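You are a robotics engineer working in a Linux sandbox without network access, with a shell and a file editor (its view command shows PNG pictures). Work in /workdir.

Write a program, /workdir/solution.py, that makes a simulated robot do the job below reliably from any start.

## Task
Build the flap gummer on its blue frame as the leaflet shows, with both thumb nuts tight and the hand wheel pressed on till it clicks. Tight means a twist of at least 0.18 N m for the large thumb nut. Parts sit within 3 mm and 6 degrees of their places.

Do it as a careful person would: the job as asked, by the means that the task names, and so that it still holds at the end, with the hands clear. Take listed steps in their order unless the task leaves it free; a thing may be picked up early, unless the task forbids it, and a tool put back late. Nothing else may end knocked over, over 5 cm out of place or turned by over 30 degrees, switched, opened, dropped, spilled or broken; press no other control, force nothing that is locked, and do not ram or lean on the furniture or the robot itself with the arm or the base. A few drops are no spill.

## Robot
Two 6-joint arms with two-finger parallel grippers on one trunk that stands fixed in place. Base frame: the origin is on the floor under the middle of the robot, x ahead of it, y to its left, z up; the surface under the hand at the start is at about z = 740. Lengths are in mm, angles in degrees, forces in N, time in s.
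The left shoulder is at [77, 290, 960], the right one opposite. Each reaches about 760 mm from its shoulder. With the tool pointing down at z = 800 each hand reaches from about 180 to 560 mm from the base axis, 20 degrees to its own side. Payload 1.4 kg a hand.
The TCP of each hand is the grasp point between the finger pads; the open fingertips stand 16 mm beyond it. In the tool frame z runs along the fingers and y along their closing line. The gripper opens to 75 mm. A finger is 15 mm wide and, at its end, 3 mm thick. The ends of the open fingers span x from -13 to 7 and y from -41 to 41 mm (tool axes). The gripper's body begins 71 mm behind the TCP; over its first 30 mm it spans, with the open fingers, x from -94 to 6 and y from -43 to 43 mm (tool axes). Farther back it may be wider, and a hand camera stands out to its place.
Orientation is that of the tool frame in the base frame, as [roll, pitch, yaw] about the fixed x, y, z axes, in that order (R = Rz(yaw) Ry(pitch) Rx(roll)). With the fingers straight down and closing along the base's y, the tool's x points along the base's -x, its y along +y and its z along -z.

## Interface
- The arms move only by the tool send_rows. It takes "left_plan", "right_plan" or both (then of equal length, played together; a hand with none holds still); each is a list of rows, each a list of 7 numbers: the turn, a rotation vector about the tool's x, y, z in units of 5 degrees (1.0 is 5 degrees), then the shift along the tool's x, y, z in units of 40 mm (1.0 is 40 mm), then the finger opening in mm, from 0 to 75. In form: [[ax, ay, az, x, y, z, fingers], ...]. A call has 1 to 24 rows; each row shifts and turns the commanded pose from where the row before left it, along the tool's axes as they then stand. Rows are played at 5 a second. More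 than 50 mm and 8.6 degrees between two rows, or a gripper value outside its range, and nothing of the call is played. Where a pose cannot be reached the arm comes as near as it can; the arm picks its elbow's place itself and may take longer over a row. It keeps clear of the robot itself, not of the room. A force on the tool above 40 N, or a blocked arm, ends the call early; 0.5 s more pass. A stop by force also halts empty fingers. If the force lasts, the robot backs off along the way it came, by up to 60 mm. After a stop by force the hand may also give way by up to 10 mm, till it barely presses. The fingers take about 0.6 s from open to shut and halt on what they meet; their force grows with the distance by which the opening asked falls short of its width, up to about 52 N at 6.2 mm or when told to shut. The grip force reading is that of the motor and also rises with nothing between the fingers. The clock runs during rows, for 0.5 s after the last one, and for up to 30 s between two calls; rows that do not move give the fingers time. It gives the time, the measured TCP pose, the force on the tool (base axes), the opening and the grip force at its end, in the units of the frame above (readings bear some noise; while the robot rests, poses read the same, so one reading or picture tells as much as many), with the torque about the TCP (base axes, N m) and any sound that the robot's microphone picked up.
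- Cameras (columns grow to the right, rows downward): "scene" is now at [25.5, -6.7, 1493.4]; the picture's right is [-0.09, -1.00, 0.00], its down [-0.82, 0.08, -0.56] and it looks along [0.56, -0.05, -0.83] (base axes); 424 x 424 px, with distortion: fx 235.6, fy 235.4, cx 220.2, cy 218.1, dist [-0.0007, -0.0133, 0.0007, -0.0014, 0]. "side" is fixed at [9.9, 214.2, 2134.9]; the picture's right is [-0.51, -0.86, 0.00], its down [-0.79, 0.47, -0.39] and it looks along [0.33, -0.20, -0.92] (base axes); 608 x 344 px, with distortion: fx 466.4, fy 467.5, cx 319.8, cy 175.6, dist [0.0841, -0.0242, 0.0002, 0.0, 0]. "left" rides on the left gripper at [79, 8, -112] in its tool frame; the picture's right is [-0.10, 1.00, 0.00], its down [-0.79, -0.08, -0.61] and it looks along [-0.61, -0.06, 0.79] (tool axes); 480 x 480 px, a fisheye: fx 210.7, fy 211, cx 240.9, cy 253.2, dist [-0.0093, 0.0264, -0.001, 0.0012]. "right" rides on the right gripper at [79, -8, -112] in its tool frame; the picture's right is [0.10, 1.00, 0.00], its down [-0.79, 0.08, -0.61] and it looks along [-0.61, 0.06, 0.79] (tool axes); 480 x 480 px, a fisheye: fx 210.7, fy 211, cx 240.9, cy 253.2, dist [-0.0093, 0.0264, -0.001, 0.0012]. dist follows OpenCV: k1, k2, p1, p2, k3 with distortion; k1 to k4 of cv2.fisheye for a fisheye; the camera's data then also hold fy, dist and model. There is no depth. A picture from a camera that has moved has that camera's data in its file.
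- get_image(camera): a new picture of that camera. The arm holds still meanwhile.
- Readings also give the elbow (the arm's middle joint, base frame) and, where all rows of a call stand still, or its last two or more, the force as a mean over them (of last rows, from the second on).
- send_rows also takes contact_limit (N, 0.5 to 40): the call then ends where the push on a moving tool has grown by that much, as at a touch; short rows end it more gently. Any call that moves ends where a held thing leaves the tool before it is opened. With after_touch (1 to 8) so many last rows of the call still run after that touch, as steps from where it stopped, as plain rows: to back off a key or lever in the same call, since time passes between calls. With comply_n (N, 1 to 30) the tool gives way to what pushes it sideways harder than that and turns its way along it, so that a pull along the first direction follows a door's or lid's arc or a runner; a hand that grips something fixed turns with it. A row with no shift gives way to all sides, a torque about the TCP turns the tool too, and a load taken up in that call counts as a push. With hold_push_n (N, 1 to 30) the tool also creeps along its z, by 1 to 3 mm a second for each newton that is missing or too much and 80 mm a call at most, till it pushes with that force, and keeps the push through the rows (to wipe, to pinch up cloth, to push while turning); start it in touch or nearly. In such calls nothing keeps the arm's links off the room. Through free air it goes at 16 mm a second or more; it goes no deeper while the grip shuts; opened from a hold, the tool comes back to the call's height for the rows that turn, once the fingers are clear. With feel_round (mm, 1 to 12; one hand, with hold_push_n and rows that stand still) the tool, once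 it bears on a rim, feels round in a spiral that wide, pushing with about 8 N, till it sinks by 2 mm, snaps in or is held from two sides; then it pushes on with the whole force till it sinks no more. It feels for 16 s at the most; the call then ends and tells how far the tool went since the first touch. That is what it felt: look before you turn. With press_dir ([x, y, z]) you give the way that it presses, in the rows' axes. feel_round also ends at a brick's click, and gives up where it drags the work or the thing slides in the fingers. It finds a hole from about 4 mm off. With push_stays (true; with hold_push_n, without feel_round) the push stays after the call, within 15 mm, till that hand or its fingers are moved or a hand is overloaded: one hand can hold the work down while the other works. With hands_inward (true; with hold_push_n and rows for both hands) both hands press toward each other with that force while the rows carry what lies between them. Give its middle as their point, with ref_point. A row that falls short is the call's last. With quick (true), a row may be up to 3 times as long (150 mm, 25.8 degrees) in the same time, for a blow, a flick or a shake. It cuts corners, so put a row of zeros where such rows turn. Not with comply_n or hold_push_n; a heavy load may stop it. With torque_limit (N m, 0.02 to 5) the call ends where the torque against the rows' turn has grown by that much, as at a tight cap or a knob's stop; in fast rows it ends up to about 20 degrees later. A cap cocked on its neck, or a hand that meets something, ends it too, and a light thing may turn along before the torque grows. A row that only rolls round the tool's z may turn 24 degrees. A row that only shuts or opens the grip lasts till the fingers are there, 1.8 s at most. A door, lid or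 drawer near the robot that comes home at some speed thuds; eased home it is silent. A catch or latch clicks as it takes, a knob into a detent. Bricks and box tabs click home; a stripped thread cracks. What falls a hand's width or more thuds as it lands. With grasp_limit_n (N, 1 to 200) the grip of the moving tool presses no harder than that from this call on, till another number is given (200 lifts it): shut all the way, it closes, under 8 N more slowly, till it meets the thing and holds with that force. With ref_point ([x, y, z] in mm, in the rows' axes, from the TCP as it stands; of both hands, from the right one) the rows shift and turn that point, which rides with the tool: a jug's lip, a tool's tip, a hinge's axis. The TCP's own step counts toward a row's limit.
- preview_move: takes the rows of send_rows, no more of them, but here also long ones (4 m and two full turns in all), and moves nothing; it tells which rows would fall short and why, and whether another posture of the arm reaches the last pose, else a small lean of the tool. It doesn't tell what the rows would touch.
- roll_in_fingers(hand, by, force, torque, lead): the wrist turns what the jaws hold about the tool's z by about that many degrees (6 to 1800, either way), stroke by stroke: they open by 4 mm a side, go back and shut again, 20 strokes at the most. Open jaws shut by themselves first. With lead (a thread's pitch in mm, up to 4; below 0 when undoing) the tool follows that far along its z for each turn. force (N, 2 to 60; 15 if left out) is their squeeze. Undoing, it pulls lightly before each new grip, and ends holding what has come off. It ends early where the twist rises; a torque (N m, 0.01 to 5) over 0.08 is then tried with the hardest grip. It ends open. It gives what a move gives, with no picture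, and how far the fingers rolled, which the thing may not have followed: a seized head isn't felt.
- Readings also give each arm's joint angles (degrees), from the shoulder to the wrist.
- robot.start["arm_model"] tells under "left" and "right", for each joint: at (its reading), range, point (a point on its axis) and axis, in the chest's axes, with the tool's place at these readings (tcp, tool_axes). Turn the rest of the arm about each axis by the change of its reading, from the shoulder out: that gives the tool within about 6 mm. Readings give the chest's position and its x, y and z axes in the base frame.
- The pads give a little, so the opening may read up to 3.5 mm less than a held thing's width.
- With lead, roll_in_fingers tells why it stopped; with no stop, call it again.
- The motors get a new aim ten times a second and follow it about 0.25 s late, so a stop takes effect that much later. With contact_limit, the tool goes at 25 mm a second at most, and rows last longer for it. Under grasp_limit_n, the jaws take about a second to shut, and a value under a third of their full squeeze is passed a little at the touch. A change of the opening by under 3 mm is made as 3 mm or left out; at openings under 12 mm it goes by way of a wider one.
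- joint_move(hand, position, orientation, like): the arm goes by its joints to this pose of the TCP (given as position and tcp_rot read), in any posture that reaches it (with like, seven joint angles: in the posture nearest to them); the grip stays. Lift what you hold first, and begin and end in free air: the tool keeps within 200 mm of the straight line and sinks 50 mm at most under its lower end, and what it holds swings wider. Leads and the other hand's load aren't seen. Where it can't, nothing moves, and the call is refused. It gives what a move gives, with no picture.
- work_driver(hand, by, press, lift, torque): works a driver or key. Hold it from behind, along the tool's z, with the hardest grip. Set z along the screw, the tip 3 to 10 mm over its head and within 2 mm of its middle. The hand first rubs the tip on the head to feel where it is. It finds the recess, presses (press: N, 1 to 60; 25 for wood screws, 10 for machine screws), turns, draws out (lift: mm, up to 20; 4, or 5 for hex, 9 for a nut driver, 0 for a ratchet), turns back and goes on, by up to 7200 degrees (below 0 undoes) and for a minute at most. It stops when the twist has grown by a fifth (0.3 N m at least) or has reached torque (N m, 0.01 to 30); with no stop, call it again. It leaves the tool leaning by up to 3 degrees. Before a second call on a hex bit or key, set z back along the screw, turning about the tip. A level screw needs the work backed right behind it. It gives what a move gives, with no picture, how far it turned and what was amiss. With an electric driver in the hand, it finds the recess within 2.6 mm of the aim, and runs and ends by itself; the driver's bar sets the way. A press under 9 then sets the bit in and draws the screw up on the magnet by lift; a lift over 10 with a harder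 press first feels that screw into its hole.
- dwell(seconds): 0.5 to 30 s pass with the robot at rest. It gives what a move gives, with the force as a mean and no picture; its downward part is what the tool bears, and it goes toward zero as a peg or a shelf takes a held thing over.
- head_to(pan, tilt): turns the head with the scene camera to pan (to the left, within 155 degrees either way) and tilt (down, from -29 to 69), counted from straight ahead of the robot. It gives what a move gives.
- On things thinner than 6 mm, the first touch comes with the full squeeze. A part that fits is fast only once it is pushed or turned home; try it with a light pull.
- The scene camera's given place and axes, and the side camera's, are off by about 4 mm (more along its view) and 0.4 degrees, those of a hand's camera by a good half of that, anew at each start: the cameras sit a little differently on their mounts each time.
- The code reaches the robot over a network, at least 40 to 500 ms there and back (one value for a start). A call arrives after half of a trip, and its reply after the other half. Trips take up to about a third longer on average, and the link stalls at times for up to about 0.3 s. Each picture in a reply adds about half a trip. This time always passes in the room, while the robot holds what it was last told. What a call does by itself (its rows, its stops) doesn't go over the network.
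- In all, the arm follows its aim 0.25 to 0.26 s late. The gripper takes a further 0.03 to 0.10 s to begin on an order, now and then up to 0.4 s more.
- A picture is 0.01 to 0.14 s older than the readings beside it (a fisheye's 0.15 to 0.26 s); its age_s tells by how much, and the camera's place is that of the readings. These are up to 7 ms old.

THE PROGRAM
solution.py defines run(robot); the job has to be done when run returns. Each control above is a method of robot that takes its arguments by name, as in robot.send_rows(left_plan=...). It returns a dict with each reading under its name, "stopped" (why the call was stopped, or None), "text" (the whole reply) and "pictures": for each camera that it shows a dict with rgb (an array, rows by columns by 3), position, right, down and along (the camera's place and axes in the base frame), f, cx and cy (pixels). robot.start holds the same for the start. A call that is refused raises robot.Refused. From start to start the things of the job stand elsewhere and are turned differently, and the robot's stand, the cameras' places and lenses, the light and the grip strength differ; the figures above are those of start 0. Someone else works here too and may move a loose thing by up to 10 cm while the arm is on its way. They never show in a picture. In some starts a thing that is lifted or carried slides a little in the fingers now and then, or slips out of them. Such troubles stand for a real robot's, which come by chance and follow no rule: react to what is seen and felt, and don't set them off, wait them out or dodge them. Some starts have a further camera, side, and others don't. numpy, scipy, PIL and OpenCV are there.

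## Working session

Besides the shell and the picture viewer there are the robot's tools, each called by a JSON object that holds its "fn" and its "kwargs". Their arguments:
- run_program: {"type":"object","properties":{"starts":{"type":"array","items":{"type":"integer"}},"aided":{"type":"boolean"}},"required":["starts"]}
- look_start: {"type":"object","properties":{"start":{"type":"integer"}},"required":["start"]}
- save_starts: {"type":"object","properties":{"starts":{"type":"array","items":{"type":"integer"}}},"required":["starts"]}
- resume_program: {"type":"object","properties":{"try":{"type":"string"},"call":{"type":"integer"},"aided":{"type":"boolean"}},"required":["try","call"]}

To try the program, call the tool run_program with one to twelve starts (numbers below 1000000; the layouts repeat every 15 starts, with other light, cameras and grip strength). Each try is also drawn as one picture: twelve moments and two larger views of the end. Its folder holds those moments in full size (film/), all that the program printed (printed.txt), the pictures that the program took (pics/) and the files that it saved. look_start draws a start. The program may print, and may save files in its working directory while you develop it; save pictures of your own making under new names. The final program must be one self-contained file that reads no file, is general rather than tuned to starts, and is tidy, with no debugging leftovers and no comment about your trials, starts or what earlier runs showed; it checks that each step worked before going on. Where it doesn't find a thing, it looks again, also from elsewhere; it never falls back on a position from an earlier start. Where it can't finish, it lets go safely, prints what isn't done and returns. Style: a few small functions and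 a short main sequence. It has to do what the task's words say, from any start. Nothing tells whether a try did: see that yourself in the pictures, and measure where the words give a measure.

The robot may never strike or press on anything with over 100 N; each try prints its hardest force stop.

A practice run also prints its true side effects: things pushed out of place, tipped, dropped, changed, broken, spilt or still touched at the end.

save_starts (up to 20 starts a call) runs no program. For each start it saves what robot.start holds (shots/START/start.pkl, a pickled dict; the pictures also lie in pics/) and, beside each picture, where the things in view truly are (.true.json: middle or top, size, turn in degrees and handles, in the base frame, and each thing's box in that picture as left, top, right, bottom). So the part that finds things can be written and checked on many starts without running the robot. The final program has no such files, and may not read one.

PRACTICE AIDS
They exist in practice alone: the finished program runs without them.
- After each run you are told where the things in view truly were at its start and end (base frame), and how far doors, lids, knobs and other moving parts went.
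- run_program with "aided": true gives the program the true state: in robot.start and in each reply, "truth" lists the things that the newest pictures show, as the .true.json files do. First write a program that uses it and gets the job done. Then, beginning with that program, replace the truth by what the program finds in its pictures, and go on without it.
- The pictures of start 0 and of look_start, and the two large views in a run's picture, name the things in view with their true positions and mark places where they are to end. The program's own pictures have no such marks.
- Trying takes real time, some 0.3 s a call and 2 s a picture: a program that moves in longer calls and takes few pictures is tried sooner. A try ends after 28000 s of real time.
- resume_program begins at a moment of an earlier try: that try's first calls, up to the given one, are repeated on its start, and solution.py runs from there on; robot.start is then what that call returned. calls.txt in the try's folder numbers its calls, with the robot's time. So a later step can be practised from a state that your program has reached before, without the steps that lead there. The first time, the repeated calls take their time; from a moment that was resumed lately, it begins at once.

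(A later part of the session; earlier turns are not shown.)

```bash
cd /workdir; wc -l src/*.py; cat src/d_arm.py
```

```text
    86 src/a_geometry.py
   160 src/b_shapes.py
   113 src/b_things.py
   189 src/c_vision.py
   218 src/d_arm.py
   311 src/e_finding.py
   192 src/f_planning.py
   437 src/g_handling.py
   105 src/h_survey.py
   185 src/i_frame.py
   147 src/j_fasten.py
    95 src/k_main.py
  2238 total


# ---------------------------------------------------------------- arms

LOWEST = np.array([-145, -88, -72, -178, -80, -118.0])
HIGHEST = np.array([145, 118, 85, -2, 80, 118.0])
UPPER_ARM, FOREARM, WRIST, TOOL = np.array([(0, 0, 264), (245, 0, 60), (0, 0, -74), (-44, 0, -166.3)])
# For each joint: its stiffness in N mm a degree, the middle and half the width of the band of aims in which friction
# holds it, by how much it scatters in a small step, and by how many rows it trails the shoulder.
STIFFNESS = np.array([1400, 1400, 1400, 175, 175, 175])
SAG, SLACK = np.array([0, -.3, -.15, 0, 0, 0]), np.array([.33, 1.5, .85, 1.1, 1.1, .8])
SCATTER, LAG = np.array([.07, .25, .25, .14, .1, .12]), np.array([0, 0, 0, .6, .6, .6])


def links(side, joints):
    """The poses of elbow, wrist and tool for the joint angles of the left (side 1) or right (-1) arm."""
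    swing, shoulder, elbow, pitch, roll, spin = np.moveaxis(joints, -1, 0)
    elbow = (shift(60, 300 * side, 960) @ pose(about("z", swing)) @ pose(about("y", shoulder), (20, 0, 0))
             @ pose(about("y", elbow), UPPER_ARM))
    wrist = elbow @ pose(about("y", pitch), FOREARM)
    return elbow, wrist, wrist @ pose(about("x", roll) @ about("z", spin), WRIST) @ pose(DOWN, TOOL)


def inverse(side, tool):
    """The joint angles for one or many poses of the tool; out of reach, the elbow's goes beyond its range."""
    rotation = tool[..., :3, :3] @ DOWN
    x, y, z = np.moveaxis(tool[..., :3, 3] - rotation @ TOOL - [60, 300 * side, 960], -1, 0)
    swing = np.arctan2(y, x)
    cos, sin = np.cos(swing)[..., None], np.sin(swing)[..., None]
    ahead, aside = cos * rotation[..., 0, :] + sin * rotation[..., 1, :], cos * rotation[..., 1, :] - sin * rotation[..., 0, :]
    pitch = np.arctan2(ahead[..., 2], rotation[..., 2, 2])
    x, z, upper, fore = np.hypot(x, y) - 20 + 74 * np.sin(pitch), z + 74 * np.cos(pitch), norm(UPPER_ARM), norm(FOREARM)
    bend = np.arccos(np.clip((x * x + z * z - upper ** 2 - fore ** 2) / (2 * upper * fore), -1, 1))
    shoulder = np.arctan2(x, z) - np.arctan2(fore * np.sin(bend), upper + fore * np.cos(bend))
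    elbow = bend - np.arctan2(FOREARM[0], FOREARM[2])
    return np.degrees(np.stack([swing, shoulder, elbow, pitch - shoulder - elbow, -np.arcsin(aside[..., 2].clip(-1, 1)),
                                np.arctan2(aside[..., 0], aside[..., 1])], -1))


class Hand:
    """One arm with its gripper and camera. It is steered by its joint angles, which are soft and stick."""

    def __init__(self, robot, name):
        self.robot, self.name, self.side = robot, name, 1 if name == "left" else -1
        self.shoulder = np.array([60, 300 * self.side, 960])
        self.offsets, self.sag, self.slack = np.zeros(6), SAG, SLACK
        self.lead, self.opening, self.squeeze, self.held, self.heard = np.zeros(6), 75.0, FIRM, None, ""
        self.read(robot.start)
        self.aim = self.joints
        camera = robot.start["pictures"][name]
        axes = turn(rotvec(np.transpose([camera["right"], camera["down"], camera["along"]])))
        self.mount = inv(self.pose) @ pose(axes, camera["position"])

    def read(self, reply):
        name, side = self.name, self.side
        rough = np.delete(reply[name + "_joint angles"], 2) * [-side, 1, 1, 1, side, side] - [0, 0, 90, 90, 90 * side, 0]
        rotation = Rotation.from_euler("xyz", reply[name + "_tcp_rot"], degrees=True).as_matrix()
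        self.joints = np.clip(inverse(side, pose(rotation, reply[name + "_position"])), rough - .1, rough + .1)
        self.gap, self.reply = reply[name + "_width"], reply
        self.heard += "".join(row for row in reply["text"].splitlines() if "heard" in row)

    def tool_at(self, joints):
        return links(self.side, joints + self.offsets)[2]

    @property
    def pose(self):
        return self.tool_at(self.joints)

    @property
    def eye(self):
        return (self.pose @ self.mount)[:3, 3]

    @property
    def gripping(self):
        return self.gap > 1.2 and self.reply[self.name + "_grip_force"] > 4

    def joints_for(self, tool):
        return inverse(self.side, tool) - self.offsets

    def margin(self, tool, which=slice(6)):
        """How far the joints stay from the ends of their ranges at these poses; the elbow's counts less."""
        joints, highest = self.joints_for(tool), HIGHEST - [0, 0, 0, 1 + max(self.offsets[3], 0), 0, 0]
        return (np.minimum(joints - LOWEST, highest - joints) * [1, 1, .5, 1, 1, 1])[..., which].min(-1)

    def nearest(self, tool):
        """The joint angles for a pose, which is leant outward as far as the reach demands."""
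        axis = unit(np.cross(tool[:3, 3] - self.shoulder, UP))
        leant = pose(turn(np.outer(np.arange(0, 60, .5), axis)) @ tool[:3, :3], tool[:3, 3])
        return np.clip(self.joints_for(leant[np.minimum(self.margin(leant, slice(1, 4)), 1).argmax()]), LOWEST, HIGHEST)

    def hull(self, joints, gap):
        """Points on fingers, gripper and forearm."""
        elbow, wrist, tool = links(self.side, joints + self.offsets)
        under = [(x, y, z) for x, z in ((40, -35), (100, 15), (160, 25), (220, 20)) for y in (-25, 25)]
        motors = np.mgrid[-32:106:15.2, -35:36:14, -108:-39:34].reshape(3, -1).T
        front = np.vstack([finger_points(round(gap)), HOUSING])
        return np.concatenate([carry(tool, front), carry(elbow, under), carry(wrist, motors)], -2)

    def slopes(self, joints, place):
        """How the tool turns, and how a place on it shifts, for a degree of each joint."""
        tools = self.tool_at(joints + np.eye(7, 6, -1) / 100)
        marks = tools @ inv(tools[0]) @ shift(*place)
        return difference(marks[0], marks[1:]) * 100

    def look(self):
        return View(self.robot.get_image(camera=self.name)["pictures"][self.name], self)

    def jump(self, joints):
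        """Goes by the joints; afterwards the aim is known for certain."""
        goal = links(self.side, joints)[2]
        angles = Rotation.from_matrix(goal[:3, :3]).as_euler("xyz", degrees=True)
        with contextlib.suppress(self.robot.Refused):
            self.read(self.robot.joint_move(hand=self.name, position=goal[:3, 3].tolist(), orientation=angles.tolist()))
        self.aim = joints

    def rows(self, aims):
        """The rows that lead the aim through these joint angles."""
        rows = []
        for aim in np.clip(aims, LOWEST, HIGHEST):
            for count in itertools.count(1):
                poses = links(self.side, np.linspace(self.aim, aim, count + 1))[2]
                steps = difference(poses[:-1], poses[1:])
                if norm(steps[:, :3]).max() < 8.4 and norm(steps[:, 3:]).max() < 48:
                    break
            rows += [[*step.tolist(), float(self.opening)] for step in steps / [5, 5, 5, 40, 40, 40]]
            self.aim = aim
        return rows

    def play(self, aims, again=True):
        rows = self.rows(aims)
        for first in range(0, len(rows), 24):
            self.read(self.robot.send_rows(grasp_limit_n=self.squeeze, **{self.name + "_plan": rows[first:first + 24]}))
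            if self.reply["stopped"] or "out of reach" in self.reply["text"]:
                reason = self.reply["stopped"] or "out of reach"
                self.jump(self.joints)
                if again and ("left the tool" in reason or "reach" in reason) and (self.gripping or not self.held):
                    return self.play(aims[norm(np.array(aims) - self.aim).argmin():], False)
                raise Trouble(f"the {self.name} arm was stopped: {reason}")

    def give(self, joints, place, force, torque=(0, 0, 0)):
        """By how much the joints give way when the tool exerts a force at a place, and a torque in N mm."""
        slopes = self.slopes(joints, place)
        return (np.degrees(slopes[:, 3:]) @ force + slopes[:, :3] @ torque) / STIFFNESS

    def bias(self, joints):
        """By how much the aim has to lead the joints to bear the arm and what it holds, and to push as intended."""
        if not self.held:
            return self.sag + self.lead
        place = (self.tool_at(joints) @ self.held.local)[:3, 3]
        return self.sag + self.lead + self.give(joints, place, UP * KINDS[self.held.kind].weight)

    def follow(self, path, free=True):
        """Drags the joints through these angles, then lets them rest in the middle of their friction. In free air,
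        what they fall short by corrects the idea of that friction."""
        aims, start, stuck, way = [], self.joints, self.joints, np.zeros(6)
        for goal, speed in zip(path, np.gradient([start, *path, path[-1]], axis=0)[1:]):
            moving = np.abs(goal - stuck) > .08
            way, stuck = np.where(moving, np.sign(goal - stuck), way), np.where(moving, goal, stuck)
            rest = stuck + self.bias(stuck)
            aims.append(rest + way * self.slack + LAG * speed)
        self.play([*aims, *[rest + way * self.slack] * 2, rest])
        if free:
            short = np.clip(way * (stuck - self.joints), -.8, .8)
            short = np.where(np.abs(self.joints - start) < .1, np.maximum(short, .3 * SLACK * np.abs(way)), short)
            self.slack = np.clip(self.slack + .4 * short, .7 * SLACK, 1.8 * SLACK)
            self.sag = np.clip(self.sag + .3 * short * way, SAG - SLACK, SAG + SLACK)

    def glide(self, path, pace=1.0, free=True):
        """Follows a path of joint angles with a soft start and stop; pace 1 is about 170 mm a second."""
        path = np.vstack([self.joints, *path])
        tools = self.tool_at(path)
        steps = difference(tools[:-1], tools[1:])
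        gone = np.cumsum([0, *np.maximum(norm(steps[:, :3]) / 6.5, norm(steps[:, 3:]) / 34) + 1e-6]) / pace
        count = int(gone[-1] + min(4, 1 + 2 * gone[-1]))
        speeds = np.minimum(np.minimum(np.arange(count), np.arange(count)[::-1]) + .7, 3.5)
        times = np.cumsum(speeds) / speeds.sum() * gone[-1]
        self.follow(np.transpose([np.interp(times, gone, angles) for angles in path.T]), free)

    def way(self, start, goal):
        return [self.nearest(tool) for tool in line(start, goal)]

    def move(self, goal, pace=1.0, free=True):
        self.glide(self.way(self.pose, goal), pace, free)

    def grip(self, opening, squeeze=FIRM):
        """Moves the fingers. A stop as they shut is only the knock of the first touch."""
        rows, self.opening, self.squeeze = 3 + int(abs(opening - self.gap) / 25), opening, squeeze
        with contextlib.suppress(Trouble) if opening == 0 else contextlib.nullcontext():
            self.play([self.joints + self.bias(self.joints)] * rows)
        for _ in range(3):
            if opening == 0 and self.reply[self.name + "_grip_force"] < .6 * min(squeeze, 40):
                with contextlib.suppress(Trouble):
                    self.play([self.aim] * 4)

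    def settle(self, goal, place, spread, dip=False, tries=6):
        """Brings the tool to a pose with as few joints as will do. spread: the turns and the shifts at a place
        that are tolerable. With dip the shoulder only keeps the height, and the goal is reached later by that joint alone."""
        level = carry(self.pose @ inv(goal), place)[0, 2]
        for _ in range(tries):
            here = carry(self.pose @ inv(goal), place)[0]
            error = np.r_[rotvec(goal @ inv(self.pose)), place - here] / spread
            slopes, choices = self.slopes(self.joints, here) / spread, []
            for moved in itertools.product((0, 1), (1,) if dip else (0, 1), *[(0, 1)] * 4):
                step = np.linalg.lstsq(slopes.T * moved, error, rcond=None)[0]
                noise = SCATTER * norm(slopes) * moved * [1, not dip, 1, 1, 1, 1]
                choices.append((norm(error - step @ slopes) ** 2 + noise @ noise + .2 * sum(moved), step))
            step = min(choices, key=lambda choice: choice[0])[1] * [1, not dip, 1, 1, 1, 1]
            if np.abs(step).max() < .08 or choices[0][0] < 1.2:
                return
            rises = slopes[:, 5] * spread[5]
            if dip and abs(drift := here[2] + step @ rises - level) > 4:
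                step[1] = -drift / rises[1]
            self.follow([self.joints + step + np.sign(step.round(3)) * .05])

    def dip(self, place, depth):
        """Lowers a place on the tool by the shoulder alone, which keeps the other joints' errors out of it."""
        angle = -depth / self.slopes(self.joints, place)[1, 5]
        self.glide([self.joints + np.eye(6)[1] * angle], .1, False)
```

```bash
cd /workdir; cat src/e_finding.py src/f_planning.py
```

```text
# ---------------------------------------------------------------- finding things

LYING = np.array([1.5, 1.5, 10, 10, 10, 5])
CELL = 2.0


class TopView:
    """A view laid flat on the bench, as if seen from straight above."""

    def __init__(self, view, size=460):
        self.view, self.eye, self.size = view, view.pose[:3, 3], size
        ahead = view.pose[:3, :3] @ [0, -.35, .94]
        middle = self.eye[:2] + 200 * ahead[:2]
        steps = (np.arange(size) - size / 2) * CELL
        self.steps = np.float32(middle[:, None] + steps)
        pixels = view.project(carry(inv(view.pose).astype(np.float32), self.grid))
        rgb, self.seen = view.sample(pixels), view.inside(pixels) & ~view.hidden(pixels)
        around = cv2.medianBlur((rgb.mean(-1) * 100).clip(0, 255).astype(np.uint8), 81).astype(np.float32) / 100
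        self.tint = np.float16(tint(rgb / around.clip(.6, 1.5)[..., None]))
        slope = ((cv2.Sobel(rgb, -1, 1, 0) + 1j * cv2.Sobel(rgb, -1, 0, 1)) ** 2).sum(-1) / (rgb.mean(-1) + .3) ** 2
        slope *= self.seen / (np.abs(slope) + 1)
        self.slope = cv2.GaussianBlur(slope.real, (0, 0), .8) + 1j * cv2.GaussianBlur(slope.imag, (0, 0), .8)
        self.seen &= norm(self.grid - self.eye) < 560
        grey = (np.abs(tint(rgb)) < [.2, .08, .55]).all(-1) & (self.tint[..., 2] > -.3)
        self.plain = self.seen & grey & (np.abs(self.slope) < .08)
        self.busy = self.seen & (cv2.blur(np.abs(self.slope), (25, 25)) > .03)

    @property
    def grid(self):
        return np.dstack(np.broadcast_arrays(self.steps[0], self.steps[1][:, None], np.float32(BENCH)))

    def at(self, chart, places):
        return cv2.remap(np.uint8(chart), np.float32(places - self.steps[:, 0]) / CELL, None, cv2.INTER_NEAREST)

    def shows(self, place, radius):
        """Whether most of the bench around a place is in this view."""
        return self.at(self.seen, place[:2] + radius * np.array([[(0, 0), (.7, 0), (-.7, 0), (0, .7), (0, -.7)]])).sum() > 3

    def candidates(self, kind, most, bench=None):
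        """Likely poses of a kind of thing, with scores for its colour and outline."""
        _, rest, level, colour, symmetry = KINDS[kind][:5]
        shape, wanted = SHAPES[kind], np.array(COLOURS[colour], np.float32)
        scale = (self.eye[2] - BENCH) / (self.eye[2] - BENCH - rest - level)
        off = ((self.tint - wanted) / np.float32([.15 + .3 * abs(wanted[0]), .2, .6]))[..., np.isfinite(wanted)]
        alike = self.seen * np.exp(-(off ** 2).sum(-1) / 2)
        level_points = np.abs(shape.points[:, 2] - level) < (16 if kind == "block" else .5)
        rim = np.flatnonzero(level_points & (np.abs(shape.tangents[:, 2]) < .1))
        rim = rim[np.linspace(0, len(rim) - 1, 40).astype(int)]
        body = np.vstack([solid.corners for solid in shape.solids if solid.colour == list(COLOURS).index(colour)])
        area = body.min(0) + np.ptp(body, axis=0) * np.mgrid[.2:.8:4j, .2:.8:3j, 0:1].reshape(3, -1).T
        possible = self.busy & (cv2.dilate(alike, np.ones((int(shape.radius / 6) + 1,) * 2)) > .5)
        spots = np.flatnonzero(possible & (bench.at(bench.top, self.grid) if bench else True))[::1 + int(shape.radius / 35)].astype(np.int32)
        yaws = np.arange(0, symmetry or 1, 30 if kind in ("frame", "block") else 400 / shape.radius)
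        scores = np.zeros((len(yaws), len(spots)), np.float32)
        for score, rotation in zip(scores, about("z", yaws)):
            on_rim, on_area = (np.int32(np.round(points @ rotation.T * scale / CELL) @ [1, self.size, 0])[:, None] + spots
                               for points in (shape.points[rim], area))
            due = -np.conj(shape.tangents[rim] @ rotation.T @ [1, 1j, 0]).astype(np.complex64) ** 2
            outline = (due @ self.slope.take(on_rim, mode="clip")).real / len(rim)
            score += (outline + (colour != "steel") * .3) * alike.take(on_area, mode="clip").mean(0)
        places = self.eye + (self.grid.reshape(-1, 3)[spots] - self.eye) / scale - level * UP
        best, found = scores.max(0), []
        while len(found) < most and (best > .17).any():
            i = best.argmax()
            found.append((pose(about("z", yaws[scores[:, i].argmax()]), places[i]), best[i]))
            best = best * (norm(places - places[i]) > max(25, shape.radius / 2))
        return found


def in_axes(where, spread):
    """A spread of turns and shifts along the base's axes, in the axes of a pose."""
    return np.sqrt(np.square(spread, dtype=float).reshape(2, 3) @ where[:3, :3] ** 2).ravel()


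def examine(view, kind, guess, reach=8, others=(), spread=LYING, yaws=None):
    """The best fit of a thing near a guess whose turn is uncertain."""
    shape = SHAPES[kind]
    middle = shift(*carry(guess, shape.middle)[0])
    yaws = yaws or range(0, KINDS[kind].period or 1, 15 if kind in ("frame", "block") else 180)
    try:
        slid = sorted((slide(view, shape, middle @ pose(about("z", yaw)) @ inv(middle) @ guess, reach, others) for yaw in yaws),
                      key=lambda item: -item[1])
        blurs = (4, 3, 1.5, .8) if shape.radius > 60 else (2, 1.2, .8)
        return max((refine(view, shape, where, in_axes(where, spread), others, blurs) for where, _ in slid[:2]),
                   key=lambda fit: fit.share)
    except Trouble:
        return Fit(view, guess, 0, None)


def agreeing(kind, fits, within):
    """The mean share of those fits that agree with each other, and the good ones among them."""
    if not fits:
        return 0, []
    off = np.array([[difference(a.pose, alike(kind, b.pose, a.pose)) for b in fits] for a in fits])
    agree, shares = (norm(off[..., 3:]) < within) & (norm(off[..., :3]) < 15), np.array([fit.share for fit in fits])
    shares = shares * agree[(agree @ shares ** 4).argmax()]
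    return shares.sum() / (len(fits) + .5), [fits[i] for i in np.argsort(-shares) if shares[i] > .7 * shares.max()]


def frame_fits(views, others=()):
    """Fits of the frame in all the views that show it, even if the cameras' places are still rough."""
    tops, rough = [TopView(view) for view in views], np.array([5, 5, 10, 25, 25, 20])
    fits = [examine(top.view, "frame", guess, 40, others, rough) for top in tops for guess, _ in top.candidates("frame", 2)]
    best = max(fits, key=lambda fit: fit.share, default=None)
    if best is None or best.share < .3:
        raise Trouble("the frame is not to be seen")
    guess = levelled("frame", best.pose)
    fits += [examine(top.view, "frame", guess, 50, others, rough, (-7, 0, 7)) for top in tops if top.shows(guess[:3, 3], 60)]
    return agreeing("frame", list({fit.view: fit for fit in sorted(fits, key=lambda fit: fit.share)}.values()), 60)[1]


def nearest_views(tops, place, radius):
    return [top.view for top in sorted(tops, key=lambda top: norm(top.eye - place)) if top.shows(place, radius)]


def confirm(tops, kind, guess, others=(), most=4, yaws=None):
    """Fits a thing in the nearest views that show its place."""
    radius = SHAPES[kind].radius
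    views = nearest_views(tops, guess[:3, 3], radius)[:most]
    return agreeing(kind, [examine(view, kind, guess, 9 + radius / 6, others, yaws=yaws) for view in views], 20)


def identify(tops, kind, place, others, ways, floor=0):
    """Tries a thing in these stances, and turned all ways, at a place where something shows. Gives a sighting.
    Whether a nut is upside down does not show."""
    radius, ways = SHAPES[kind].radius, ways[:2 if kind == "nut" else None]
    turns = [range(0, 360 if way[2, 2] < .9 else KINDS[kind].period or 1, int(np.clip(600 / radius, 7, 20))) for way in ways]
    fits = [examine(view, kind, shift(*place[:2], BENCH + floor) @ way, 14 + radius / 5, others, yaws=yaws)
            for view in nearest_views(tops, place, radius)[:2] for way, yaws in zip(ways, turns)]
    tried = [confirm(tops, kind, levelled(kind, fit.pose, floor), others, 3, [0])
             for fit in sorted(fits, key=lambda fit: -fit.share)[:3] if fit.share > .2]
    share, fits = max(tried, key=lambda item: item[0], default=(0, []))
    return share, kind, fits


def sightings(tops, bench, kinds, others=()):
    """Things of these kinds in the top views, each as its support, its kind and its fits."""
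    found = []
    for kind in kinds:
        count, groups = KINDS[kind].count, []
        rest = sorted((item for top in tops for item in top.candidates(kind, count + 1, bench)), key=lambda item: -item[1])
        while rest:
            same = norm(np.array([(guess - rest[0][0])[:2, 3] for guess, _ in rest])) < 15 + SHAPES[kind].radius * .4
            group, rest = (list(itertools.compress(rest, which)) for which in (same, ~same))
            groups.append((sum(score for _, score in group[:3]), group[0][0]))
        groups = [(score, guess) for score, guess in groups if "roller" in kind or bench.around(Thing(kind, guess).corners, far=40) > .3]
        for score, guess in sorted(groups, key=lambda item: -item[0])[:count + 3]:
            share, fits = confirm(tops, kind, guess, others)
            found.append((share * score ** .5, kind, fits))
    return found


class Bench:
    """A map of the bench: what lies behind its front edge, and where its top shows bare."""
    STEP, SIZE = 4, 500

    def __init__(self, tops, frame):
        self.places = np.float32((np.mgrid[:self.SIZE, :self.SIZE][::-1].transpose(1, 2, 0) - self.SIZE / 2) * self.STEP)
        seen, plain = self.votes(tops)
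        hull = ConvexHull(self.places[self.joined(plain > .55 * seen, frame)])
        lengths = norm(np.diff(hull.points[hull.simplices], axis=1))[:, 0]
        front = hull.equations[(lengths * hull.equations[:, 2].clip(-1, 1)).argmax()]
        self.top = self.places @ front[:2] + front[2] < 0
        self.bare, self.strange = self.top & (plain > .3 * seen), self.top

    def joined(self, chart, frame):
        """The part of a chart that hangs together with the frame's place."""
        labels = cv2.connectedComponents(cv2.erode(np.uint8(chart), np.ones((3, 3))) | self.covered([frame.corners], 50))[1]
        return labels == self.at(labels, frame.place)

    def votes(self, tops, things=()):
        """For each cell, in how many views it shows beside these things, and in how many it looks plain."""
        seen = plain = 0
        for top in tops:
            rays = [thing.corners - top.eye for thing in things]
            free = 1 - self.covered([top.eye + ray * (BENCH - top.eye[2]) / np.minimum(ray[:, 2:], -40) for ray in rays], 8)
            seen, plain = seen + free * top.at(top.seen, self.places), plain + free * top.at(top.plain, self.places)
        return seen, plain

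    def spots(self, tops, things):
        """The places of small things in these views which the known things do not explain."""
        seen, plain = self.votes(tops, things)
        strange = cv2.morphologyEx(np.uint8(self.top & (plain < .45 * seen)), cv2.MORPH_OPEN, np.ones((4, 4)))
        _, _, sizes, middles = cv2.connectedComponentsWithStats(strange)
        places = [np.r_[(middle - self.SIZE / 2) * self.STEP, BENCH] for size, middle in zip(sizes, middles) if size[4] < 1200]
        return [place for place in places if self.around(place[None], 44, 68) > .3]

    def cells(self, places):
        return np.int32(places[..., :2] / self.STEP + self.SIZE / 2 + .5).clip(0, self.SIZE - 1)

    def at(self, chart, places):
        return chart[tuple(np.moveaxis(self.cells(places), -1, 0)[::-1])]

    def covered(self, corners, margin=0):
        """The cells under each of these sets of points."""
        chart = np.zeros((self.SIZE, self.SIZE), np.uint8)
        for points in corners:
            cv2.fillConvexPoly(chart, cv2.convexHull(self.cells(points)), 1)
        return cv2.dilate(chart, cv2.getStructuringElement(cv2.MORPH_ELLIPSE, (margin // self.STEP * 2 + 1,) * 2))

    def around(self, corners, near=16, far=28):
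        """How much of the top is bare around these points."""
        return self.bare[self.covered([corners], far) > self.covered([corners], near)].mean()

    def account_for(self, tops, things):
        """What the known things cover or hide counts as bare."""
        seen, plain = self.votes(tops, things)
        bare = (plain > .3 * seen) | self.covered([thing.corners for thing in things], 16) | (seen == 0) & (norm(self.places) < 750)
        self.bare = self.top & self.joined(cv2.morphologyEx(bare, cv2.MORPH_CLOSE, np.ones((4, 4))), things[0])
        self.strange = cv2.dilate(cv2.erode(np.uint8(self.top > self.bare), np.ones((8, 8))), np.ones((20, 20)))

    def room(self, corners, edge=True):
        """For each cell, how far it is from strange things, from these sets of points and from the bench's edge."""
        free = self.bare if edge else self.bare | cv2.dilate(np.uint8(~self.top), np.ones((7, 7)))
        return cv2.distanceTransform(np.uint8(free > self.covered(corners)), cv2.DIST_L2, 5) * self.STEP


def align_camera(hand, views):
    """Corrects the camera's place on the gripper by how the fingers show in its pictures."""
    fingers = Shape(*finger(-1, hand.gap, colour="black")[:2], *finger(1, hand.gap, colour="black")[:2])
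    fits = [refine(view, fingers, hand.tool_at(view.joints), [.2, .2, .2, 3, 3, 3], None, (4, 3, 2, 1, .8)) for view in views]
    best = sorted(fits, key=lambda fit: -fit.share)[:5]
    hand.mount = shift(*-np.median([(hand.mount @ fit.in_camera)[:3, 3] for fit in best], 0)) @ hand.mount


def calibrate(hands, seen):
    """Finds the joints' zero errors, and the things' poses, with which all the fits of each thing agree."""
    things = [thing for thing, _ in seen]
    index, fits = zip(*[(i, fit) for i, (_, fits) in enumerate(seen) for fit in fits])
    views = list({id(fit.view): fit.view for fit in fits}.values())
    start, in_camera = np.array([thing.pose for thing in things]), np.array([fit.in_camera for fit in fits])
    for where, i, fit in zip(in_camera, index, fits):
        where[:] = inv(fit.view.pose) @ alike(things[i].kind, fit.pose, start[i])
    floor = np.diag(np.square([.4, .4, .4, 1.5, 1.5, 1.5]))
    weights = np.array([np.linalg.cholesky(inv(inv(fit.certainty / 4 + 1e-4 * np.eye(6)) + floor)).T for fit in fits])
    weights[[KINDS[things[i].kind].period == 0 for i in index], :, 2] = 0

    def errors(values):
        for hand, offsets in zip(hands, values[:12].reshape(2, 6)):
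            hand.offsets = offsets
        moves = values[12:].reshape(-1, 3)
        poses = pose(about("z", moves[:, 2]) @ start[:, :3, :3], start[:, :3, 3] + moves * [1, 1, 0])
        for thing, where in zip(things, poses):
            thing.put(where)
        cameras = {id(view): view.pose for view in views}
        off = difference(np.array([cameras[id(fit.view)] for fit in fits]) @ in_camera, poses[list(index)])
        return np.r_[np.einsum("ijk,ik->ij", weights, off).ravel(), values[:12] / np.tile([.7, 1, 1, 2, 2, 2], 2), values[12:] / 50]

    values = np.r_[hands[0].offsets, hands[1].offsets, np.zeros(3 * len(things))]
    errors(least_squares(errors, values, loss="soft_l1", x_scale="jac", max_nfev=15).x)


def overlap(a, b):
    """Whether the middle of one thing lies within the outline of the other, or nearly."""
    return any((np.abs(carry(inv(p.pose) @ q.pose, q.shape.middle)[0] - p.shape.middle)
                < p.shape.high - p.shape.middle + 12).all() for p, q in ((a, b), (b, a)))


def bench_around(view, part, others):
    """How much of the bench shows close around a small part; little, if it is only a piece of some other thing."""
    if part.shape.radius > 45:
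        return 1
    radii = part.shape.high[:2].max() + np.array([10, 40, 60])
    rings = np.insert(part.place[:2] + radii[:, None, None] * unit(circle(10)), 2, BENCH, -1)
    rays = unit(carry(inv(view.pose), rings))
    pixels, depths = view.project(rays), cast(view.scene(part.shape, part.pose, others), np.vstack(rays))[0]
    rgb, seen = view.sample(pixels), view.inside(pixels) & (depths.reshape(3, -1) > 1e3)
    grey = (np.abs(tint(rgb[0] / np.median(rgb[seen], 0))) < [.2, .08, .3]).all(-1) if seen.any() else seen[0]
    return (grey[seen[0]].sum() + 1) / (seen[0].sum() + 1)


def newcomer(things, kind, fits):
    """The thing that these fits show, if one of its kind is missing and its place is not taken."""
    if fits and missing(things, kind):
        new = Thing(kind, levelled(kind, fits[0].pose))
        return None if any(overlap(new, thing) for thing in things if thing.kind in KINDS) else new


def add_things(work, found, least):
    """Adds the likeliest of the sightings; gives the new things with their fits."""
    def credit(kind, fit):
        part = Thing(kind, fit.pose)
        return work.trust(part) * min(1, .2 + bench_around(fit.view, part, work.things))

    added, found = [], [(support * credit(kind, fits[0]), kind, fits) for support, kind, fits in found if fits]
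    for support, kind, fits in sorted(found, key=lambda item: -item[0]):
        if support > least and (new := newcomer(work.things, kind, fits)):
            work.things.append(new)
            added.append((new, fits))
    return added


def missing(things, kind):
    return sum(thing.kind == kind for thing in things) < KINDS[kind].count


def add_furniture(work, tops):
    """Adds the rest under the feed table, and the rack, on which the brass roller lies beside the red one."""
    things, added = work.things, []
    kinds = {thing.kind: thing.pose for thing in things if not thing.on}
    if "table" in kinds and "rest" not in kinds:
        things.append(Thing("rest", kinds["table"] @ shift(z=-KINDS["table"].rest)))
    if "red roller" in kinds and missing(things, "brass roller"):
        racks = [Thing("rack", kinds["red roller"] @ shift(0, s * 40, -KINDS["red roller"].rest)) for s in BOTH]
        tried = [confirm(tops, "brass roller", kinds["red roller"] @ shift(0, s * 80), [*things, rack])
                 for s, rack in zip(BOTH, racks)]
        (share, fits), rack = max(zip(tried, racks), key=lambda item: item[0][0])
        added = add_things(work, [(share, "brass roller", fits)], .15)
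        things += [rack] if added and "rack" not in kinds else []
    return added


# ---------------------------------------------------------------- planning

Grasp = collections.namedtuple("Grasp", "tool width length cost")
Leg = collections.namedtuple("Leg", "hand grasp opening source target")
PAD = shift(2, 0, -9)


def clearance(points, things):
    """How far each set of points keeps from the things and the robot's mount, which count as solid down to the bench."""
    gaps = np.full(points.shape[:-1], 25.0)
    for thing in [*things, Thing("mount", on_bench(0, 0, 0))]:
        shape, where, corners = thing.shape, thing.pose, thing.corners
        near = ((points > corners.min(0) - [25, 25, 200]) & (points < corners.max(0) + 25)).all(-1)
        if near.any():
            underside = shape.normals @ where[2, :3] < -.3
            gaps[near] = np.minimum(gaps[near], shape.distance(carry(inv(where), points[near]), 1e3 * underside))
    return gaps.min(-1, initial=25)


@functools.lru_cache
def grasps(kind):
    """The ways to hold a part: the tool's pose in the part's axes, and how far from their pads the fingers still
    flank it. Those at 45 degrees also suit a fallen part."""
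    found, tip, size = [], finger(1, 0)[0].corners, SHAPES[kind].high
    flips = (0, 180) if KINDS[kind].period == 360 else (0,)
    tilts = (*range(-50, 51, 10), -45, 45, 53, 56, 59, *{"block": (-135, 135), "nut": (-127, 143)}.get(kind, ()))
    for axis, width, height, lowest, reach, across in KINDS[kind].grips:
        half = size[int(axis == "x")]
        for flip, tilt in itertools.product(flips, tilts):
            offs = {-reach: 5, reach: 5, 0: 0} | ({3 - half: 12} if tilt >= 50 and "roller" not in kind else {})
            for off, cost in offs.items():
                tool = pose(about("y", -tilt) @ DOWN, (off, across, height)) @ PAD
                x, _, z = carry(tool, tip).T
                beyond = max(0, (x * np.sign(tilt)).max() - half + .5) * np.sign(tilt) * (tilt % 90 == 45)
                raised = max(0, lowest - z.min()) if abs(tilt) < 90 else min(0, size[2] - .5 - z.max())
                tool = shift(-beyond, 0, raised) @ tool
                x, _, z = carry(tool, finger_points(0)).T
                length = np.abs(x[z < size[2] + 2].clip(-half, half) - off).max()
                if length < half or not across:
                    tool = pose(about("z", flip + 90 * (axis == "x"))) @ tool
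                    found.append(Grasp(tool, width, length, cost + across / 10))
    return found


def strain(hand, tools, rise):
    """How awkward it is for an arm to take these poses and to rise straight up from them."""
    tilts = np.degrees(np.arccos(-tools[..., 2, 2].clip(-1, 1)))
    costs, able = np.full(tilts.shape, np.inf), tilts < 62
    margins = np.minimum(hand.margin(tools[able]), hand.margin(shift(z=rise) @ tools[able]))
    stretch = np.maximum(-46 - hand.joints_for(tools[able])[..., 2], 0)
    costs[able] = np.where(margins > 1.5, 8 * np.exp(-np.abs(margins) / 8) + stretch / 2, np.inf)
    return costs + (tilts / 40) ** 2


def yielding(hand, tool, force):
    """How far the command has to lead the tool for it to exert a force, as a cost; too long a lead stops the arm."""
    joints = hand.joints_for(tool)
    led = joints + hand.give(joints, tool[:3, 3], force)
    lead = norm((hand.tool_at(led) - tool)[:3, 3])
    return lead / 15 if lead < 120 and (led > LOWEST).all() and (led < HIGHEST).all() else np.inf


def crowding(bench, hand, tool, gap, things, least):
    """How near the hand comes to the things, to the bench and to what is unknown on it at this pose, as a cost."""
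    hull = hand.hull(hand.joints_for(tool), gap)
    heights, reach = hull[:, 2] - BENCH, norm(hull - tool[:3, 3])
    corners = carry(inv(tool), np.vstack([np.zeros(3), *(thing.corners for thing in things)]))
    room = min(clearance(hull[reach < 170], things), clearance(hull[reach >= 170], things) - 10,
               gripper(round(gap)).distance(corners).min(), np.where(reach < 60, 10 * heights + 20, heights - 1).min())
    unknown = heights[bench.at(bench.top, hull) > bench.at(bench.bare, hull)]
    return 5 * np.exp(-room / 3) + min(sum(unknown < 55), 8) + min(sum(unknown < 125) / 3, 5) if room > least else np.inf


def unlucky(work, tools):
    """A cost for poses like those of earlier mishaps."""
    alikes = [(np.abs((tools - tool)[..., :2, :]) < [.3, .3, .3, 40]).all((-1, -2)) for tool in work.mishaps]
    return 4 * sum(alikes, np.zeros(tools.shape[:-2]))


class Station:
    """Places at which a part may rest, with what it costs to have each hand and grasp there. The fingers open by
    play on each side. A part that really lies askew to a place is turned into it as they shut."""

    def __init__(self, work, kind, places, things, rise=30, play=8, least=2, really=None):
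        self.hands, self.bench, self.grasps, self.things, self.least = work.hands, work.bench, grasps(kind), things, least
        self.poses = np.reshape(places, (-1, 1, 4, 4)) @ symmetries(kind)
        self.tools = self.poses[:, :, None] @ np.array([grasp.tool for grasp in self.grasps])
        widths, lengths = np.transpose([(grasp.width, grasp.length) for grasp in self.grasps])
        extra, pads = np.where((np.abs(self.tools[..., 2, 1]) > .15) & (kind in SMALL), np.inf, 0), self.tools @ inv(PAD)
        if really is not None:
            back = (really @ inv(places))[:, None, None]
            askew, off = np.arccos(back[..., 0, 0].clip(-1, 1)), norm((back @ pads - pads)[..., :2, 3])
            widths = widths / np.cos(askew) + 2 * lengths * np.tan(askew) + 2 * off
            extra += np.where((widths < 68) & (off < 8), 25 * askew + off, np.inf)
        self.openings = np.broadcast_to(np.minimum(widths + 2 * play, 75), self.tools.shape[:3])
        self.costs = np.array([strain(hand, self.tools, rise) for hand in self.hands]) + extra + unlucky(work, self.tools)
        self.checked = np.zeros(self.costs.shape, bool)

    def best(self):
        """The cost for each place and each pair of hand and grasp."""
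        return np.hstack(self.costs.min(2))

    def check(self, place, pair):
        """Gives the part's best pose for this pair, the opening, and the cost with the crowding included."""
        side, grasp = divmod(pair, len(self.grasps))
        at = side, place, self.costs[side, place, :, grasp].argmin(), grasp
        if not self.checked[at] and np.isfinite(self.costs[at]):
            self.checked[at] = True
            self.costs[at] += crowding(self.bench, self.hands[side], self.tools[at[1:]], self.openings[at[1:]], self.things, self.least)
        return self.poses[at[1:3]], self.openings[at[1:]], self.costs[at]


def route(*stations):
    """The cheapest way of a part through these stations, as its cost and its legs."""
    hands, ways, best = stations[0].hands, stations[0].grasps, (np.inf, [])
    price = np.tile([grasp.cost for grasp in ways], len(hands)) + 8
    for _ in range(800):
        totals, choices = np.zeros(1), []
        for here, there in zip(stations, stations[1:]):
            holding = totals[:, None] + here.best() + price
            arriving = holding.min(0) + there.best()
            totals = arriving.min(1)
            choices.insert(0, (here, there, holding.argmin(0), arriving.argmin(1)))
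        if totals.min() >= best[0] - .2:
            break
        place, legs, cost = totals.argmin(), [], 0
        for here, there, origins, pairs in choices:
            pair, (side, grasp) = pairs[place], divmod(pairs[place], len(ways))
            (target, _, a), (source, opening, b) = there.check(place, pair), here.check(origins[pair], pair)
            place, cost = origins[pair], cost + price[pair] + a + b
            legs.insert(0, Leg(hands[side], ways[grasp], opening, source, target))
        best = (cost, legs) if cost < best[0] else best
    return best


def start_station(work, part):
    """Where a part lies, also as turned about its middle or, if it is long, about an end. The fingers may come
    down to what it has landed on."""
    things = [Thing(thing.kind, shift(z=-4 * bool(part.floor)) @ thing.pose) for thing in work.besides(part)]
    yaws = [] if "roller" in part.kind or not KINDS[part.kind].period else [-15, 15, -30, 30, -42, 42]
    pivots = carry(part.pose, [(x, 0, 0) for x in (0, -75, 75) if abs(x) < part.shape.high[0]])
    places = [pose(about("z", yaw), pivot) @ shift(*-pivot) @ part.pose for yaw in yaws for pivot in pivots]
    return Station(work, part.kind, np.array([part.pose, *places]), things, really=part.pose)


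def seat_station(work, kind, where, things):
    """A part's seat. It is best seen from above and in the usual grip; a nut needs room to turn, the wheel a firm push."""
    rise = max(KINDS[kind].gates, default=0) + 12 + BENCH - where[2, 3]
    things, least = ([thing for thing in things if thing.kind != "table"], 1) if kind == "fence" else (things, -2)
    station = Station(work, kind, where, things, max(rise, 25), 3, least)
    if kind == "nut":
        arcs = np.cumprod([np.roll(station.costs < 9, i, 2) for i in range(14)], 0).sum(0) + .01
        station.costs += 20 / arcs + 200 / arcs.max((2, 3), keepdims=True) - 220 / 14
    sight = station.tools[..., :3, :3] @ (inv(PAD) - work.hands[0].mount)[:3, 3]
    slant = norm(sight[..., :2]) / np.maximum(-sight[..., 2], 1)
    station.costs += 8 * np.clip(slant - .7, 0, 3) if kind in SMALL else 3 * np.clip(slant - 1.5, 0, 3) * (kind != "wheel")
    station.costs += [0 if grasp.width == KINDS[kind].grips[0].width else 10 if kind in SMALL else np.inf for grasp in station.grasps]
    for at in np.argwhere(np.isfinite(station.costs)) if kind == "wheel" else ():
        station.costs[tuple(at)] += yielding(work.hands[at[0]], station.tools[tuple(at[1:])], -28 * where[:3, 2])
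    return station


def free_places(work, part, ways):
    """Poses in which a part may be set down on the free bench in these stances."""
    bench, shape, period, places = work.bench, part.shape, KINDS[part.kind].period, []
    room = bench.room([*work.reserved, *(thing.corners for thing in work.besides(part))])
    reach = np.min([norm(bench.places - hand.shoulder[:2]) for hand in work.hands], 0)
    merit = np.where(room > 20 + shape.high[:2].min(), np.minimum(room - shape.radius, 45) - np.abs(reach - 390) / 6, -np.inf)
    while len(places) < 36 and merit.max() > -150:
        places.append(bench.places.reshape(-1, 2)[merit.argmax()])
        merit[norm(bench.places - places[-1]) < 50] = -np.inf
    poses = [on_bench(*place, yaw) @ shift(z=-carry(way, shape.corners)[:, 2].min()) @ way
             for place in places for way in ways for yaw in range(0, period or 1 + 330 * (abs(way[2, 2]) < .5), 30)]
    return [where for where in poses if bench.at(room, carry(where, shape.points[::5])).min() > 20] or [on_bench(2000, 0, 0)]


def free_station(work, part, ways):
    return Station(work, part.kind, free_places(work, part, ways), work.besides(part))


def plan(work, part, goal, direct=True):
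    """The cost and the legs that take a part to its goal, straight or by way of free places."""
    source = start_station(work, part)
    routes = [route(source, goal) if direct else (np.inf, [])]
    if routes[0][0] > 21 and "roller" not in part.kind:
        upright = free_station(work, part, stances(part.kind)[:1])
        first = free_station(work, part, stances(part.kind)[1:3]) if part.pose[2, 2] < -.5 else upright
        routes += [route(source, first, goal)]
        routes += [route(source, first, second, goal) for second in {first, upright} if routes[1][0] > 36]
    return min(routes, key=lambda item: item[0])
```

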